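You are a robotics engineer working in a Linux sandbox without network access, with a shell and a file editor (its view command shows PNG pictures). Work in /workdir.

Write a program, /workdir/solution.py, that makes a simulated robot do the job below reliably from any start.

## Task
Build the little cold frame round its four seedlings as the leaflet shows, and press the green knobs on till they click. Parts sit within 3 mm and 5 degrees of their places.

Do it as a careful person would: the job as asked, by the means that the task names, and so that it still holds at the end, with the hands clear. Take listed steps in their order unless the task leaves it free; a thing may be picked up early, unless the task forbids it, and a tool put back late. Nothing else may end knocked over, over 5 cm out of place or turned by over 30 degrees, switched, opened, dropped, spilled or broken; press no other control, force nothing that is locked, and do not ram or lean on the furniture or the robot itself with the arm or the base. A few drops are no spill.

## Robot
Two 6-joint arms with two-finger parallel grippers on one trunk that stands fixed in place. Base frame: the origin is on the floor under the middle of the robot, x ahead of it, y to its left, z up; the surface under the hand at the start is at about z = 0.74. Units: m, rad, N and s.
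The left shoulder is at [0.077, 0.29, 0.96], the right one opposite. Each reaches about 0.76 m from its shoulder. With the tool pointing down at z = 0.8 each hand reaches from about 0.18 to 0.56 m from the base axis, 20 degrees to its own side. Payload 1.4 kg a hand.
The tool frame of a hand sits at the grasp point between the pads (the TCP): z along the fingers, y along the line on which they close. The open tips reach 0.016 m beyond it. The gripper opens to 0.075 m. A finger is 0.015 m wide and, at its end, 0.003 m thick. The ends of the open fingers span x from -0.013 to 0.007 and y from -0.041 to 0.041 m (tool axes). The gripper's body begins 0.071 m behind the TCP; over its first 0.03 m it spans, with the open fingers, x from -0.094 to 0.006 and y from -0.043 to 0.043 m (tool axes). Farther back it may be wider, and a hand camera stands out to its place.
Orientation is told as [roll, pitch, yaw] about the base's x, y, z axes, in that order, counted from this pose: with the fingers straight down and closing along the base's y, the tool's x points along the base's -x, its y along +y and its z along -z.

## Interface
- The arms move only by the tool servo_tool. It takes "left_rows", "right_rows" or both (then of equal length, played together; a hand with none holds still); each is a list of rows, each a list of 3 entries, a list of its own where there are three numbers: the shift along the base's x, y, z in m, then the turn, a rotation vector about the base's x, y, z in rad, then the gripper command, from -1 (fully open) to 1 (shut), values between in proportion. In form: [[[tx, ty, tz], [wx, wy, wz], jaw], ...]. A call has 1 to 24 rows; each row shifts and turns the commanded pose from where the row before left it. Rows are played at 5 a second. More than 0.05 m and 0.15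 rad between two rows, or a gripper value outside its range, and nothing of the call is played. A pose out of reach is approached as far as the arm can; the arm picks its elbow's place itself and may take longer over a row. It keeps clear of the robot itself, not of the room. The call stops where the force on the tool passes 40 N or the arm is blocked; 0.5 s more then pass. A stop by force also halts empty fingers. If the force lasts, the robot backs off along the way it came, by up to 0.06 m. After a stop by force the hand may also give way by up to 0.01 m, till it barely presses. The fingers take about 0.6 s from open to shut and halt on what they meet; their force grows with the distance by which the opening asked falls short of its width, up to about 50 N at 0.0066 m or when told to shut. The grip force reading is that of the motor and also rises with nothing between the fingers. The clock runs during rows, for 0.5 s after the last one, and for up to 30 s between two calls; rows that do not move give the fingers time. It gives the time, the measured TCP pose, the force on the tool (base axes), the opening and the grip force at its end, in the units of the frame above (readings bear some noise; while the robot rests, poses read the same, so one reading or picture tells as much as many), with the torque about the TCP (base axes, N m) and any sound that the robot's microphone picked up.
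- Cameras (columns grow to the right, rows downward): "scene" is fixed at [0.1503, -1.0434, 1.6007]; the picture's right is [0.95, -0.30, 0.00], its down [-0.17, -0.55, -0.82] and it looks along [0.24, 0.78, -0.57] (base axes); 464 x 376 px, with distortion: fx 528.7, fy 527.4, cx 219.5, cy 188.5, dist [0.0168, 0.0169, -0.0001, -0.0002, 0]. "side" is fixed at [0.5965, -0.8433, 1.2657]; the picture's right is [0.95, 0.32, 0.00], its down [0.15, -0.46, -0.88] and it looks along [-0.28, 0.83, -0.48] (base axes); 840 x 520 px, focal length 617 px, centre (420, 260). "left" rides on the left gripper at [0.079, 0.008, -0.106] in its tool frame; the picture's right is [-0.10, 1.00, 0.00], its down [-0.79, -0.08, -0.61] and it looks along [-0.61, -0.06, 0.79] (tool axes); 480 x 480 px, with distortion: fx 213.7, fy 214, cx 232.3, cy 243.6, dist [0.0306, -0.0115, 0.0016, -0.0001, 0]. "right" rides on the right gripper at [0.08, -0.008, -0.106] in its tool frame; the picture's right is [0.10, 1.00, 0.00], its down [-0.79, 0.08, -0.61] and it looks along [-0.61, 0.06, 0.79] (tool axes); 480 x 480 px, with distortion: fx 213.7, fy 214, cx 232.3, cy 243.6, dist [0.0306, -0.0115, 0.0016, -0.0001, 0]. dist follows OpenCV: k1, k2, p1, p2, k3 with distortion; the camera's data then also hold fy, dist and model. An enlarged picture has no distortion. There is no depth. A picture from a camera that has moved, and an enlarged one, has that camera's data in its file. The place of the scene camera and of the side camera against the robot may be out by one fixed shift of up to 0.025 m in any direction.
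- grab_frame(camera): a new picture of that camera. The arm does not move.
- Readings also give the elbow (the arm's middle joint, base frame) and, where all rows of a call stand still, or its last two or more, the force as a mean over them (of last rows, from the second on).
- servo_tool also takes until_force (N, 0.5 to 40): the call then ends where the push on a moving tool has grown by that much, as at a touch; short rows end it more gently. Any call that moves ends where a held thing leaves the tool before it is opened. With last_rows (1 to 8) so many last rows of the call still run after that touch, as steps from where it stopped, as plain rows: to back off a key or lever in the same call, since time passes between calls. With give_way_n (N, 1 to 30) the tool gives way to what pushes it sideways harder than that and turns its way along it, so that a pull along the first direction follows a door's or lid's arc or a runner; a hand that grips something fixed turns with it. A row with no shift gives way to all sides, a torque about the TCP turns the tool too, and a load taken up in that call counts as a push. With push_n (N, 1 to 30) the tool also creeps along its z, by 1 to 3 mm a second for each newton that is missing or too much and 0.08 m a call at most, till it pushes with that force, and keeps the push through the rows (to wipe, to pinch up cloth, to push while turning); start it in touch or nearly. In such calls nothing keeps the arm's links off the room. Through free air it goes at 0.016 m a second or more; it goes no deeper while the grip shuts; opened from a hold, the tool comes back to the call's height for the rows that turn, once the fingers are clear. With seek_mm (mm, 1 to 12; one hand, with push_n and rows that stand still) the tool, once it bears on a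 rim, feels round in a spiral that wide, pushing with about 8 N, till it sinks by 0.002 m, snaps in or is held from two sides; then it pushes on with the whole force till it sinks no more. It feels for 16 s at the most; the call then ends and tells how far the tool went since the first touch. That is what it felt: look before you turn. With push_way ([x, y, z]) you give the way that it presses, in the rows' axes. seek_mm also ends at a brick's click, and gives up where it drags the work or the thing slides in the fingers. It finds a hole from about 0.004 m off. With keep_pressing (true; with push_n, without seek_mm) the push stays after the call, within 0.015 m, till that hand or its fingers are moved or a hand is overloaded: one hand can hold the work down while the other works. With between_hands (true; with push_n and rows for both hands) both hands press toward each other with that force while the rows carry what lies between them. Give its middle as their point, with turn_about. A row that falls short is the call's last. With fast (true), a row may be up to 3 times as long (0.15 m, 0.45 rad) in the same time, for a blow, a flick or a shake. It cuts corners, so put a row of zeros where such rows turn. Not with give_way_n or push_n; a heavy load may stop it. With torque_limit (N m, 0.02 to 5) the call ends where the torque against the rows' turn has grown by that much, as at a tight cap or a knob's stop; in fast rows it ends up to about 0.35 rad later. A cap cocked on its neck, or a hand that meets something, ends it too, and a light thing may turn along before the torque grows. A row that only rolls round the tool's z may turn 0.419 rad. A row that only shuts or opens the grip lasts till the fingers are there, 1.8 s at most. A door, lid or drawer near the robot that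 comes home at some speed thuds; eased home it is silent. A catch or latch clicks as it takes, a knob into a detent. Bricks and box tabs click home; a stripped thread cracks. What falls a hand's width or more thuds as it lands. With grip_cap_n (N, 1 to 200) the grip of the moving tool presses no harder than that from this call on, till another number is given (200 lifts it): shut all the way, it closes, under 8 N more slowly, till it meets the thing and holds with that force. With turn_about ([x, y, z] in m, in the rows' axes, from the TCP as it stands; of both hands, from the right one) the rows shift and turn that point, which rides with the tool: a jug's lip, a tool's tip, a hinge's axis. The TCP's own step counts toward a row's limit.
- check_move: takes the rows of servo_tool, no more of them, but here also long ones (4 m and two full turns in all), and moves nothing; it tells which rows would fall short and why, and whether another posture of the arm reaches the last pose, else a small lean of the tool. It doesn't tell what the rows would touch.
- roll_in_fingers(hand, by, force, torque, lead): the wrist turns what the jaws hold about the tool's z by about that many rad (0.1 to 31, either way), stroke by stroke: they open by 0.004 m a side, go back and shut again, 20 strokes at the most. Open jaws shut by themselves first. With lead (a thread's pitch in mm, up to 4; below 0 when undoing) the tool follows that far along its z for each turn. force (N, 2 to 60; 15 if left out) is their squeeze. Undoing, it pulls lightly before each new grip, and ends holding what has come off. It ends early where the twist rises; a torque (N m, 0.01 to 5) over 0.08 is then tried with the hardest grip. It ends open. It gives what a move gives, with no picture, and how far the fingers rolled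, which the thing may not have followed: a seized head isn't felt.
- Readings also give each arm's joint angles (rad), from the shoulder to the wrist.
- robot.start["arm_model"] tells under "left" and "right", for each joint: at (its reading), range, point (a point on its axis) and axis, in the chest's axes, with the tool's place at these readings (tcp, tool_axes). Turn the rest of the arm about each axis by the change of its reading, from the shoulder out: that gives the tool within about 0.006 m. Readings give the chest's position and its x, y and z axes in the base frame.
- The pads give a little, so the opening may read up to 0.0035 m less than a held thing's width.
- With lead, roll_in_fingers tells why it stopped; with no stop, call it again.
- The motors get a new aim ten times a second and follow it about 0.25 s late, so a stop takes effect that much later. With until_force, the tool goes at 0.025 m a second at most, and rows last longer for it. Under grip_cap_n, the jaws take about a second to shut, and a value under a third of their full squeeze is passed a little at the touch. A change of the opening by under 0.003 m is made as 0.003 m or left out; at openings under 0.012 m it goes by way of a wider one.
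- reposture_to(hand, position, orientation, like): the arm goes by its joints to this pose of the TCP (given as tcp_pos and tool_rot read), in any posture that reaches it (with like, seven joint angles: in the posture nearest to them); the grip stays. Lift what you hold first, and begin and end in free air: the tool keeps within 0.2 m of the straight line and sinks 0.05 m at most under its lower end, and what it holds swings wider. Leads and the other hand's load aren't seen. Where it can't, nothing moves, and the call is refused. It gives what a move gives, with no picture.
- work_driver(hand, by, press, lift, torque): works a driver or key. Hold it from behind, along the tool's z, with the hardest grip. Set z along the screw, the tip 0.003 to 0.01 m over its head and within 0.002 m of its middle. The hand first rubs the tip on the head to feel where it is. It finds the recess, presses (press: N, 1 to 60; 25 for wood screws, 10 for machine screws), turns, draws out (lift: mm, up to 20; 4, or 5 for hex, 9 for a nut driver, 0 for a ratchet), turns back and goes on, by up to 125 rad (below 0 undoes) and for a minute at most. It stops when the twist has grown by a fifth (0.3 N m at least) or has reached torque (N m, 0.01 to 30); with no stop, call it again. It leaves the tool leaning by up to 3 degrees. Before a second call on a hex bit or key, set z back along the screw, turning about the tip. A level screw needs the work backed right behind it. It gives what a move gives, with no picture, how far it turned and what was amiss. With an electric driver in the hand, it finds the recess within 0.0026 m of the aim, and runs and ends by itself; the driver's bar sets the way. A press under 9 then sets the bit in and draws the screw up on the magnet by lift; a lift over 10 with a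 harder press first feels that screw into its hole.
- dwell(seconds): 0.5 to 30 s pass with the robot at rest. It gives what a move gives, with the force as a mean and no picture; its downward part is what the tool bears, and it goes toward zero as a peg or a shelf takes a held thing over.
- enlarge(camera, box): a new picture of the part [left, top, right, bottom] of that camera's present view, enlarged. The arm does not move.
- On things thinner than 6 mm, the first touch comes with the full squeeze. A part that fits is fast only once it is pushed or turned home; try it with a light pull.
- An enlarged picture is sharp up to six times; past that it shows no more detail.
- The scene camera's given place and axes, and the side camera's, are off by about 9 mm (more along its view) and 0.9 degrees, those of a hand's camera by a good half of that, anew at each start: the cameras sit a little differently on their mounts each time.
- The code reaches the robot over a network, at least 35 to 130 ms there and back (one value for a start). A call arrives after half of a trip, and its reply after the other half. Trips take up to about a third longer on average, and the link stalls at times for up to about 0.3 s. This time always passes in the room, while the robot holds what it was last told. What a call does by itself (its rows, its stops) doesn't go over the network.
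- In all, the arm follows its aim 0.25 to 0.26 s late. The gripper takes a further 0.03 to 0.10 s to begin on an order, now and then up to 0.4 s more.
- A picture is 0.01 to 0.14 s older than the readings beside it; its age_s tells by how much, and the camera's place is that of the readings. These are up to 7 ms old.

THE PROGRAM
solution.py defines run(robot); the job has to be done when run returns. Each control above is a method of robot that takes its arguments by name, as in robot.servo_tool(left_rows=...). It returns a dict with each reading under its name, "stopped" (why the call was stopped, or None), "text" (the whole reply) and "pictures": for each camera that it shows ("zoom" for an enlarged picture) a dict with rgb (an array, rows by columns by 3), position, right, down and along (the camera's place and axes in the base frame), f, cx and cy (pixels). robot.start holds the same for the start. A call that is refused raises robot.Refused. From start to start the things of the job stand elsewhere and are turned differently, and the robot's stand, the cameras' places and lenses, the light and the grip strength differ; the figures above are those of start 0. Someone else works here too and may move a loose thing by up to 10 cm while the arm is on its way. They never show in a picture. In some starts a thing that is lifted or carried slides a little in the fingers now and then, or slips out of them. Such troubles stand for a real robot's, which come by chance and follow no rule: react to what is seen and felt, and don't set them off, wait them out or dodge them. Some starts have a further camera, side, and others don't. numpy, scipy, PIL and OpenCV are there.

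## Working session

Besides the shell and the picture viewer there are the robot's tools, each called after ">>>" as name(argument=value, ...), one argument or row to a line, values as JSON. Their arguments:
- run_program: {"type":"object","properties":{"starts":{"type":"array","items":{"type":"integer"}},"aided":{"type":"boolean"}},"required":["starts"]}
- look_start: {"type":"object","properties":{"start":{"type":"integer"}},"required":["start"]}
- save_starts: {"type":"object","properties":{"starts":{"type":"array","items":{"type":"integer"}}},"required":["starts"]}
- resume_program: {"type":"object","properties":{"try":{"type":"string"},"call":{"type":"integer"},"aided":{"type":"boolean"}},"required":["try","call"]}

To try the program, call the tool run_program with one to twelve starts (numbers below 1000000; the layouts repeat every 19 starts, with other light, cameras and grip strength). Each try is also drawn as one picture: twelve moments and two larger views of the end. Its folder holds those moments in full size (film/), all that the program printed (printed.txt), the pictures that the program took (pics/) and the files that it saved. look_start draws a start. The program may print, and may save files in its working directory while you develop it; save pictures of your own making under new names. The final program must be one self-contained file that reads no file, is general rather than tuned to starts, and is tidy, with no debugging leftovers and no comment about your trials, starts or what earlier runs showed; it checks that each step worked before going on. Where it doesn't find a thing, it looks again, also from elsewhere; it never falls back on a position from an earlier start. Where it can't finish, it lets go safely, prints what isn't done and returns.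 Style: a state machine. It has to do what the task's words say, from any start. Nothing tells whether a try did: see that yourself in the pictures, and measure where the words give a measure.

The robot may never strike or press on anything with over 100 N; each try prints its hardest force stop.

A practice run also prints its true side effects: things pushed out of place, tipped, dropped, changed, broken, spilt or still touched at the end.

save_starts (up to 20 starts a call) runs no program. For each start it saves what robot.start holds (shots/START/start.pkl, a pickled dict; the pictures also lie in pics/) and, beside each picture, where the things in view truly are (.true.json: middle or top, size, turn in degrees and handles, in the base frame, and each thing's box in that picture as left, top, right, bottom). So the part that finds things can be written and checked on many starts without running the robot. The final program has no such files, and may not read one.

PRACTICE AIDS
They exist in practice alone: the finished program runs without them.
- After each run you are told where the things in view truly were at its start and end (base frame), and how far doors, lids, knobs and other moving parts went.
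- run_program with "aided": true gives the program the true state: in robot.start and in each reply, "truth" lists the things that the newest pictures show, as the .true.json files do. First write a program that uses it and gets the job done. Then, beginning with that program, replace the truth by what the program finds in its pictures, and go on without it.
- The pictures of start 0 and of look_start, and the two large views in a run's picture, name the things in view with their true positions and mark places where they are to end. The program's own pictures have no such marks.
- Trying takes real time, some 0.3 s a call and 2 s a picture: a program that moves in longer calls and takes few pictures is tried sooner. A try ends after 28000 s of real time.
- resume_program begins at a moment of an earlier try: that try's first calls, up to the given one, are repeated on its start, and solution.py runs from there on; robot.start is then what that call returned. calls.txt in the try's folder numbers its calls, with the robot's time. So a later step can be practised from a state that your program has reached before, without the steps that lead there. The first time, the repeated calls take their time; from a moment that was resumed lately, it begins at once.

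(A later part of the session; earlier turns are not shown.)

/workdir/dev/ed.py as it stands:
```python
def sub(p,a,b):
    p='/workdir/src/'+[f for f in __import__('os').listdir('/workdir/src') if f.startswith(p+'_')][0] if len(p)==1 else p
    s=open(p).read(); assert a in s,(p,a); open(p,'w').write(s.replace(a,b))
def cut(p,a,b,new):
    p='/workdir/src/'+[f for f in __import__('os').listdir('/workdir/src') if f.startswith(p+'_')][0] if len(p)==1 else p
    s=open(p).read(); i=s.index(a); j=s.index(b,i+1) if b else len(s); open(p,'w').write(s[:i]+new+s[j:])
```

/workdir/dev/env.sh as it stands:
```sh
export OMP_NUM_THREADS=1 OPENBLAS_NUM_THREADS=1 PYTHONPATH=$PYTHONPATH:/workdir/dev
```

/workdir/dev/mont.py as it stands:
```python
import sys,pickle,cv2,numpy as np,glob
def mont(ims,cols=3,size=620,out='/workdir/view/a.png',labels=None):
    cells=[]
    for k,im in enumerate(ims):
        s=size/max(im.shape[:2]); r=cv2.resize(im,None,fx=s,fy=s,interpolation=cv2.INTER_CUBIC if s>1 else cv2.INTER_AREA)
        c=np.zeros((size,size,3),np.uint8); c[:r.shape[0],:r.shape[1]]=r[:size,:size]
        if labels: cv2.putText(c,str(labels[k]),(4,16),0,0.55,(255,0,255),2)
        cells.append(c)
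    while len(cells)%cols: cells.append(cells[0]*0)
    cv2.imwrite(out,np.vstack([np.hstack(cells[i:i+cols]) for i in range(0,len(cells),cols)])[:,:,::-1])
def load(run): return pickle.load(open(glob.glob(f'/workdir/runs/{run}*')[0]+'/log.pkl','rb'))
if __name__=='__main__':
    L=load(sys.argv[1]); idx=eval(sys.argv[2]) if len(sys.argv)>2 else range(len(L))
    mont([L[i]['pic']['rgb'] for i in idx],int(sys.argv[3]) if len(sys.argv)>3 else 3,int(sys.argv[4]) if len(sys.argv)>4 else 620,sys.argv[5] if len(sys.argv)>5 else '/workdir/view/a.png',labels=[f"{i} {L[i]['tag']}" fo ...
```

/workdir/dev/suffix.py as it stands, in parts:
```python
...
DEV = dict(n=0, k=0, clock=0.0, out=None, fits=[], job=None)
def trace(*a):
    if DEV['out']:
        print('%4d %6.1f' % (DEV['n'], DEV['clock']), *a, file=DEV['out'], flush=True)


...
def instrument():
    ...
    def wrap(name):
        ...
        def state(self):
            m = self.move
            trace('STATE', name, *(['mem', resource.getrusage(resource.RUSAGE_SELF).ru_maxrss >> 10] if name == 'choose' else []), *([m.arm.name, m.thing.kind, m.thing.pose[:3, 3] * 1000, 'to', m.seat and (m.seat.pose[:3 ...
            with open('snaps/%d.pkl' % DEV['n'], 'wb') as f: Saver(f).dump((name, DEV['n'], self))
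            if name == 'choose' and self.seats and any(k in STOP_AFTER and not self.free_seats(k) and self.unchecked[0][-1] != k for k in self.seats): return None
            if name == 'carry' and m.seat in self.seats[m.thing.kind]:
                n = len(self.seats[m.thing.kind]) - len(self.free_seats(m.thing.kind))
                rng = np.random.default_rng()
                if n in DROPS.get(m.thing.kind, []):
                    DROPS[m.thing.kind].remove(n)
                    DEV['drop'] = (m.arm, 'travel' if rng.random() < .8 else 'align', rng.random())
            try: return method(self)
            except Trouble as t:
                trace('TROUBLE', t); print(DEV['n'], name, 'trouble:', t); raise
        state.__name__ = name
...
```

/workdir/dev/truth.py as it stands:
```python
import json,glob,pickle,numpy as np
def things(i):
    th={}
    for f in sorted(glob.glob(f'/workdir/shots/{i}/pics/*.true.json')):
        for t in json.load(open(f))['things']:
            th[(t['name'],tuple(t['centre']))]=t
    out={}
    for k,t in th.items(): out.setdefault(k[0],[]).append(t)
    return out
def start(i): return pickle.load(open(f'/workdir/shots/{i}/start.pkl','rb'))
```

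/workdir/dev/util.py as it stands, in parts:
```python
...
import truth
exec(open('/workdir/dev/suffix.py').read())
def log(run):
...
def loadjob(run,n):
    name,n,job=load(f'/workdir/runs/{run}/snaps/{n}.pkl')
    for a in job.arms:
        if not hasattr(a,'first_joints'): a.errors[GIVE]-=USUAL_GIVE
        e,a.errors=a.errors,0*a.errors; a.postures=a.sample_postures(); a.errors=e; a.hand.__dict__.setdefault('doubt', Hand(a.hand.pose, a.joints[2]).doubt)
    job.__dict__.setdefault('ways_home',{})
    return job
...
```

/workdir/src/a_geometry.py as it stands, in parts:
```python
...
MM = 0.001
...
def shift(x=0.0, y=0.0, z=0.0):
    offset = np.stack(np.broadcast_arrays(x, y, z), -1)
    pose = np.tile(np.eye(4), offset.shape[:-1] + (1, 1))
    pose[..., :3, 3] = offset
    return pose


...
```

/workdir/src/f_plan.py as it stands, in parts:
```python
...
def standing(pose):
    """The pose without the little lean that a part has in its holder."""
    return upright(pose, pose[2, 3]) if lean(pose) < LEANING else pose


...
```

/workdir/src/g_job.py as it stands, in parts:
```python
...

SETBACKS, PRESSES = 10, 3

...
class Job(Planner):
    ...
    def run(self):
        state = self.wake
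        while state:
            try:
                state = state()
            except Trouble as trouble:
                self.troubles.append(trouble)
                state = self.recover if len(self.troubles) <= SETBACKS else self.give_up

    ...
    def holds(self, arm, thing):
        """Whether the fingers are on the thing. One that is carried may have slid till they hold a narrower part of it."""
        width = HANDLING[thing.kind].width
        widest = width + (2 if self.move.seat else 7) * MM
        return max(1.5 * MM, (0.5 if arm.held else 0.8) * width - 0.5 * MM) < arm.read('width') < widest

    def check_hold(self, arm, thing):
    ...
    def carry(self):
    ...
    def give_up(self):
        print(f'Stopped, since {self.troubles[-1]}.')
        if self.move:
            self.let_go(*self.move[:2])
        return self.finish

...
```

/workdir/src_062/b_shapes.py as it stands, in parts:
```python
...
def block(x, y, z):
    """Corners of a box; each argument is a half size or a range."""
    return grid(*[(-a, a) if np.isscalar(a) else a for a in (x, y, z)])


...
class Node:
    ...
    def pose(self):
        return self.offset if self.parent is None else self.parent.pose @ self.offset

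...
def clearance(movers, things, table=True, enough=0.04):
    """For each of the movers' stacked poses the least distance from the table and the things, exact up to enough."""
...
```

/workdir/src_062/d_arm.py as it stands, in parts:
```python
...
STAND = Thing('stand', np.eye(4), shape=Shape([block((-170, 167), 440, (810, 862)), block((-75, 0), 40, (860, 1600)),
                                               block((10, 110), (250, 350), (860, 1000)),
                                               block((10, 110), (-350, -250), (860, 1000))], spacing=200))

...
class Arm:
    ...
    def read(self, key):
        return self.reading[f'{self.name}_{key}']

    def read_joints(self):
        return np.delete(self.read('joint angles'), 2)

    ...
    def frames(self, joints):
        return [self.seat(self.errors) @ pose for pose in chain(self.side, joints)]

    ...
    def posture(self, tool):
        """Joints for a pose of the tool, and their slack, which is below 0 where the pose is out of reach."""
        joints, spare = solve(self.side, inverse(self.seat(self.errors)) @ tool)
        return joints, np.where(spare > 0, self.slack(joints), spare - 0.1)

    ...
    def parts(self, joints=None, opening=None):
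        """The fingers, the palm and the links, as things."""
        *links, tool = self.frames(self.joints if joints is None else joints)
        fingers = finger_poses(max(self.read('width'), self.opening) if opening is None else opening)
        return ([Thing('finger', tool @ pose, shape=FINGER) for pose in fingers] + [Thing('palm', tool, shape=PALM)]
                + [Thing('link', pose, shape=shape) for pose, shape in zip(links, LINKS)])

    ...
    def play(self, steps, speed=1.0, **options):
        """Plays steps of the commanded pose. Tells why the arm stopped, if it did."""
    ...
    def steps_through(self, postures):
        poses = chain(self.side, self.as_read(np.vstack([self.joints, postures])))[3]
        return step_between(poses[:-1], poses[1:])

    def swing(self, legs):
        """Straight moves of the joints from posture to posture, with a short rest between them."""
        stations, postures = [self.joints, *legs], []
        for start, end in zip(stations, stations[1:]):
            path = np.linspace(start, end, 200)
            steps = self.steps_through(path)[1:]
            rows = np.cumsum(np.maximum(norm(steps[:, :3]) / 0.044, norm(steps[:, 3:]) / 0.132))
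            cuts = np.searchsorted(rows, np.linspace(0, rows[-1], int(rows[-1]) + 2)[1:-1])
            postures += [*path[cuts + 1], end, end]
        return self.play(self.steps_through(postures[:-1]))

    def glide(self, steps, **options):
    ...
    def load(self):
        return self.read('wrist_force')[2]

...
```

```bash
cd /workdir/dev; . ./env.sh; cat > k1.py <<'EOF'
from util import *
def rooms(a,j=None):
    ps=a.parts((a.joints if j is None else j)[None])
    return np.array([clearance([p],[STAND],table=False)[0] for p in ps[2:3]+ps[4:]])*1000
def lowx(a,j=None):
    ps=a.parts(a.joints if j is None else j)
    pts=np.vstack([carry(p.pose,p.shape.skin) for p in ps[2:3]+ps[5:]]); k=pts[:,0].argmin(); return pts[k]*1000
for n in (853,909):
    j=loadjob('065_start168',n); a=j.arms[0]
    print(n,a.read_joints(),rooms(a),lowx(a), a.hand.pose[:3,2], a.hand.pose[:3,0], [ (f[:3,3]*1000).round() for f in a.frames(a.joints)])
    m=j.move; goal=a.posture(standing(m.thing.pose)@m.grasp)[0]; print('  goal',goal,rooms(a,goal),lowx(a,goal))
    goal=a.posture(shift(z=.07)@standing(m.thing.pose)@m.grasp)[0]; print('  hover',goal,rooms(a,goal),lowx(a,goal))
R=[]
for d in sorted(glob.glob('/workdir/runs/06[25]*')+glob.glob('/workdir/runs/058*')):
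    for l in open(d+'/trace.txt'):
        if 'STATE carry' in l:
            try: j=load(f'{d}/snaps/{l.split()[0]}.pkl')[2]
            except Exception as e: continue
            a=j.move.arm; R.append((min(rooms(a)),os.path.basename(d),l.split()[0],a.name,rooms(a).round(),a.read_joints().round(2),lowx(a).round(),(a.hand.pose[:3,3]*1000).round()))
R.sort(key=lambda r:r[6][0])
for r in R[:14]: print(*r[1:])
print(); R.sort(key=lambda r:-r[5][2])
for r in R[:8]: print(*r[1:])
EOF
python k1.py
```

```text
853 [-0.33 -0.13  2.5   0.69  1.24 -0.13] [17.83 40.   40.  ] [127.83 339.26 938.4 ] [ 0.15 -0.28 -0.95] [-0.97 -0.2  -0.1 ] [array([ 79., 306., 962.]), array([  54.,  298., 1225.]), array([ 254.,  363., 1087.]), array([241., 310., 851.])]
  goal [0.24 0.24 2.63 0.28 2.09 1.54] [40. 40. 40.] [212.29 251.59 838.19]
  hover [ 0.23 -0.04  2.52  0.66  2.09  1.54] [40. 40. 40.] [212.29 251.59 908.19]
909 [-0.32 -0.11  2.49  0.7   1.25 -0.18] [16.47 40.   40.  ] [126.47 345.8  938.14] [ 0.13 -0.28 -0.95] [-0.98 -0.15 -0.09] [array([ 79., 306., 962.]), array([  57.,  299., 1225.]), array([ 257.,  364., 1085.]), array([237., 311., 849.])]
  goal [0.38 0.31 2.6  0.34 2.26 1.72] [40.   40.   37.52] [204.52 204.66 886.23]
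  hover [0.37 0.03 2.51 0.71 2.26 1.72] [40. 40. 40.] [204.64 204.49 956.14]
058_start139 93 left [33. 40. 40.] [1.16 0.78 1.26 1.05 1.59 1.4 ] [ 113. -130.  950.] [ 210. -125.  842.]
065_start158 91 left [34. 40. 40.] [1.16 0.78 1.27 1.05 1.6  1.42] [ 113. -130.  950.] [ 212. -124.  843.]
062_start154 73 left [12. 40. 40.] [ 1.    0.19  2.24  0.38  1.36 -0.51] [ 156.   80. 1088.] [224.  28. 829.]
065_start158 754 right [11. 40. 40.] [-0.41 -0.15  2.63  0.55  1.89  1.08] [ 162. -389. 1089.] [ 226. -395.  821.]
058_start135 119 left [15. 40. 40.] [ 0.99  0.2   2.22  0.4   1.34 -0.52] [ 163.   76. 1091.] [227.  28. 830.]
058_start139 701 right [12. 40. 40.] [-0.42 -0.14  2.63  0.54  1.9   1.08] [ 163. -391. 1088.] [ 228. -400.  821.]
058_start140 68 left [40. 40. 40.] [ 1.08  0.81  1.26  1.    0.89 -1.48] [ 165. -112.  938.] [ 221. -134.  837.]
058_start145 678 right [40. 40. 40.] [ 0.66 -0.03  2.61 -0.16  1.34 -0.34] [ 165. -179. 1048.] [297. -93. 831.]
065_start159 73 left [40. 40. 40.] [ 1.08  0.8   1.27  0.99  0.88 -1.48] [ 167. -112.  942.] [ 223. -135.  841.]
058_start137 738 left [40. 40. 40.] [ 0.62 -0.04  2.63 -0.17  1.26 -0.3 ] [ 168.  182. 1046.] [300.  95. 830.]
062_start154 111 left [17. 40. 40.] [ 1.15  0.55  1.7   0.52  1.4  -0.37] [ 170.  -34. 1090.] [233. -98. 833.]
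062_start155 555 left [22. 40. 40.] [ 1.07  0.41  1.93  0.49  1.43 -0.51] [ 171.   25. 1088.] [237. -32. 830.]
062_start154 655 left [24. 40. 40.] [-0.02  0.2   2.41  0.51  1.54  0.03] [172. 315. 905.] [268. 297. 797.]
058_start136 649 left [25. 40. 40.] [ 1.07  0.41  1.94  0.48  1.43 -0.51] [ 174.   25. 1088.] [240. -33. 830.]

062_start156 592 left [40. 40. 40.] [ 0.23  0.06  2.73 -0.37  1.7   0.22] [ 190.  233. 1013.] [358. 250. 796.]
065_start158 754 right [11. 40. 40.] [-0.41 -0.15  2.63  0.55  1.89  1.08] [ 162. -389. 1089.] [ 226. -395.  821.]
058_start139 701 right [12. 40. 40.] [-0.42 -0.14  2.63  0.54  1.9   1.08] [ 163. -391. 1088.] [ 228. -400.  821.]
058_start137 738 left [40. 40. 40.] [ 0.62 -0.04  2.63 -0.17  1.26 -0.3 ] [ 168.  182. 1046.] [300.  95. 830.]
065_start164 736 right [31. 40. 40.] [ 0.18 -0.21  2.62  0.56  1.06 -1.42] [ 195. -241. 1099.] [ 246. -225.  834.]
058_start145 678 right [40. 40. 40.] [ 0.66 -0.03  2.61 -0.16  1.34 -0.34] [ 165. -179. 1048.] [297. -93. 831.]
058_start140 681 right [30. 40. 40.] [-0.04 -0.14  2.61  0.56  1.24 -1.26] [ 197. -409.  891.] [ 256. -295.  822.]
062_start148 692 left [32. 40. 40.] [ 0.3  -0.18  2.6   0.59  1.22 -1.24] [ 190.  222. 1100.] [248. 227. 830.]
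```

```bash
cd /workdir/dev; . ./env.sh; cp -r ../src ../src_065; rm -rf ../src_052; cat > e1.py <<'EOF'
from ed import *
sub('g',"""        return max(1.5 * MM, (0.5 if arm.held else 0.8) * width - 0.5 * MM) < arm.read('width') < widest
""","""        narrowest = max(1.5 * MM, (0.5 if arm.held else 0.8) * width - 0.5 * MM)
        return narrowest < arm.read('width') < widest and arm.read('grasp_force') > 2
""")
sub('g',"SETBACKS, PRESSES = 10, 3","SETBACKS, PRESSES = 14, 3")
sub('g',"""                self.troubles.append(trouble)
""","""                print(f'Setback: {trouble}.')
                self.troubles.append(trouble.with_traceback(None))
""")
sub('g',"""        print(f'Stopped, since {self.troubles[-1]}.')
""","""        print('Stopped after too many setbacks.')
""")
sub('d',"""        \"\"\"Straight moves of the joints from posture to posture, with a short rest between them.\"\"\"""","""        \"\"\"Straight moves of the joints from posture to posture, with a short rest between them. A part is carried gently.\"\"\"""")
sub('d',"""        return self.play(self.steps_through(postures[:-1]))
""","""        return self.play(self.steps_through(postures[:-1]), 0.5 if self.held else 1.0)
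""")
sub('d',"block((10, 110), (250, 350), (860, 1000))","block((10, 122), (245, 355), (860, 1000))")
sub('d',"block((10, 110), (-350, -250), (860, 1000))","block((10, 122), (-355, -245), (860, 1000))")
sub('/workdir/dev/suffix.py',"; print(DEV['n'], name, 'trouble:', t); raise","; print(DEV['n'], name, end=' '); raise")
EOF
python e1.py; cat build.py; grep -n "grasp_force\|g [0-9]" ../runs/065_start166/trace.txt | sed -n 1,3p; (time python a3.py 065_start158 065_start159 065_start160 065_start161 065_start162 065_start163 065_start164 065_start165 065_start166 065_start167) > /tmp/a3a.txt 2>&1 &
cd /workdir/dev; python a3.py 065_start168 065_start169 062_start151 062_start152 062_start153 062_start154 062_start155 062_start156 062_start157; wait; cat /tmp/a3a.txt
```

```text
import glob,re,sys
src=''.join(re.sub(r'^from [a-z]_\w+ import \*\n','\n',open(f).read()) for f in sorted(glob.glob('/workdir/src/[a-z]_*.py')))
for extra in sys.argv[1:]: src+=(extra+'\n') if '=' in extra else open(f'/workdir/dev/{extra}.py').read()
open('/workdir/solution.py','w').write(src); compile(src,'solution.py','exec'); print(src.count('\n'),'lines')
2:   5    6.9     l 1 rows {} at [372.4, 238.9, 991.4] F [-0.8, 0.7, 0.3] w 75.0 g 0.1  
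5:  24   32.5     r 1 rows {} at [416.6, -43.9, 1029.7] F [-2.8, -0.2, -1.1] w 75.0 g 0.1  
38:  68  108.5     l 4 rows {'until_force': 12} at [291.8, -269.5, 797.5] F [-0.9, 0.8, 0.0] w 61.7 g 0.0  
start168 [0. 0.] |pot CLEARl0 CLEARl0 r30 r20 r20 r20 |post r50 r40 r10 r20 |shor l40 l20 |long l30 l10 |fram l10 |knob r30 l20 r20 l20 |lid r30 r20 23s
start169 [0.04 0.86] |pot [base -28 -2 9] CLEARl0 CLEARr20 r30 r30 l50 r20 |post RELAYr40 r20 RELAYr50 l50 r60 r40 |shor [pane 0 0 25] l40 l20 |long l40 l30 |fram l20 |knob l20 r30 l0 r20 |lid l40 r40 29s
start151 [0.07 0.86] |pot CLEARl0 l40 l30 r30 r50 |post r50 RELAYr20 l10 l40 r30 |shor [pane 0 0 -25] l20 l20 |long l30 l20 |fram l20 |knob l20 l20 l30 l30 |lid l20 r40 18s
start152 [0.81 0.86] |pot CLEARr30 r20 r40 r20 r50 |post l30 r30 r30 r10 |shor [pane -41 10 -25] l30 l20 |long l30 l20 |fram l20 |knob r30 l20 r20 l20 |lid l20 r20 20s
start153 [0. 0.] |pot CLEARl20 CLEARl30 l40 r30 r40 r50 |post r50 l40 r20:2.8/0.2 RELAYr30 l40 |shor l20 l20 |long l40:3.4/3.2 l20 |fram l20 |knob l30 l20 l20 l20 |lid l20 l20 22s
start154 [0. 0.] |pot CLEARl20 CLEARl20 r20 r20 r10 r40 |post r30 r20 r10 r10 |shor l20 l20 |long l20 l10 |fram l0:2.3/0.3 |knob l30:2.1/0.6 l20 l20 l20 |lid r20 r20 21s
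start155 [0.07 0.86] |pot CLEARl0 l20 l30 l30 r40 |post r30 l40 l30 l30 |shor [pane 0 0 -25] l20 l20 |long l20 l20 |fram l20 |knob l20 l20 l10 l20 |lid l20 l20 17s
start156 [0.04 0.86] |pot [base -41 7 0] CLEARl0 CLEARr30 r20 r20 r40 r30 |post r40 r10 r20 r30 |shor [pane 0 0 25] RELAYl20 r50 l20 |long l40 l30 |fram l40 |knob r40 r20 l20 r30 |lid r20 r20 25s
start157 [0. 0.] |pot CLEARl20 CLEARr0 CLEARl40 l20 r20 r30 r30 |post r40 r10 r20 r20 |shor l50 l20 |long l40 l20 |fram l20 |knob l20 r20 r20 l20 |lid r20 r20 24s
start158 [0. 0.] |pot CLEARr0 l0 r20 r20 r20 |post r50 r20 r20 r20 |shor l40 l20 |long l30 l10 |fram l0:2.0/0.6 |knob l40 r20:2.0/0.6 r20 l0 |lid r20 r20 18s
start159 [0. 0.] |pot l40 r20 r20 r40 |post r40 r10 r10 r20 |shor l20 l20 |long l20 l10 |fram l0 |knob l30 l30 r30 l20 |lid r20 r20 11s
start160 [0.07 0.57] |pot CLEARl20 r40 r30 l20 r40 |post r50 RELAYr20 l10 l40 r20 |shor [pane 0 0 -17] l20 l20 |long l40:0.3/2.1 l30 |fram l20 |knob l20 l20 l20 l0 |lid l20 l30 18s
start161 [0.07 0.57] |pot CLEARl0 r30 r30 r60 l40 |post r50 RELAYr30 l20 r40 r20 |shor [pane 0 0 -17] l20 l20 |long RELAYl30:2.2/0.6 l40 l10 |fram l20 |knob l30 l20 l20 r20 |lid l30 l20 18s
start162 [0.79 0.86] |pot [base -15 -13 9] CLEARl0 CLEARl30 r40 l30 r30 r30 |post r50 RELAYr40 l10 r40 l40 |shor [pane -42 3 -25] l20 l20 |long l40 l20 |fram l20 |knob l30 l20 l0 l20 |lid l20 l30 27s
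start163 [0.07 0.86] |pot r30 r20 l20 r60 |post l40 r40 r30 r20 |shor [pane 0 0 -25] l30 l20 |long l20 l20 |fram l20 |knob l20 l0 l20 l30 |lid l20 r30 14s
start164 [0.04 0.86] |pot [base -14 -1 9] CLEARl0 CLEARr0 r20 r30 r20 r40 |post l40 r0 r30 r30 |shor [pane 0 0 -25] l40 l20 |long l40 l30 |fram l20 |knob l30 l0 l0 r30 |lid r30 r20 26s
start165 [0.86 0.67] |pot [base -42 -14 0] CLEARr20 r30 l30 r20 l40 |post RELAYr40 r20 RELAYr50 r40 r60 r40 |shor [pane 0 0 52] l30 l20 |long l40 [pane -32 -28 -34] l30 |fram l20 |knob l0 r30 r20 l20 |lid l20 r20 21s
start166 [0.07 0.86] |pot l40 r30 r50 l30 |post l50 l30 l40 r30 |shor [pane 0 0 -25] l20 l20 |long l30 l20 |fram l20 |knob l20 l0 l0 r20 |lid l20 l20 12s
start167 [0.5  0.86] |pot CLEARl0 r66:inf/1.0 r40 l40 r30 |post r50 l50 r40 r20 |shor [pane -28 2 -25] l20 l20 |long l20 l30 |fram l20 |knob l20 l20 l20 l0 |lid l20 l20 17s

real	3m5.739s
user	2m58.165s
sys	0m4.362s
```

```bash
cd /workdir; for d in runs/065_start165 runs/065_start166 runs/065_start168 runs/063* runs/064*; do rm -rf $d/pics $d/fits $d/film; done; du -sh runs; du -s runs/* | sort -n | tail -5; cd dev; . ./env.sh; python build.py suffix
```

```text
323M	runs
7448	runs/065_start169
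7452	runs/062_start146
7492	runs/062_start151
7756	runs/065_start165
7776	runs/062_start154
2573 lines
```

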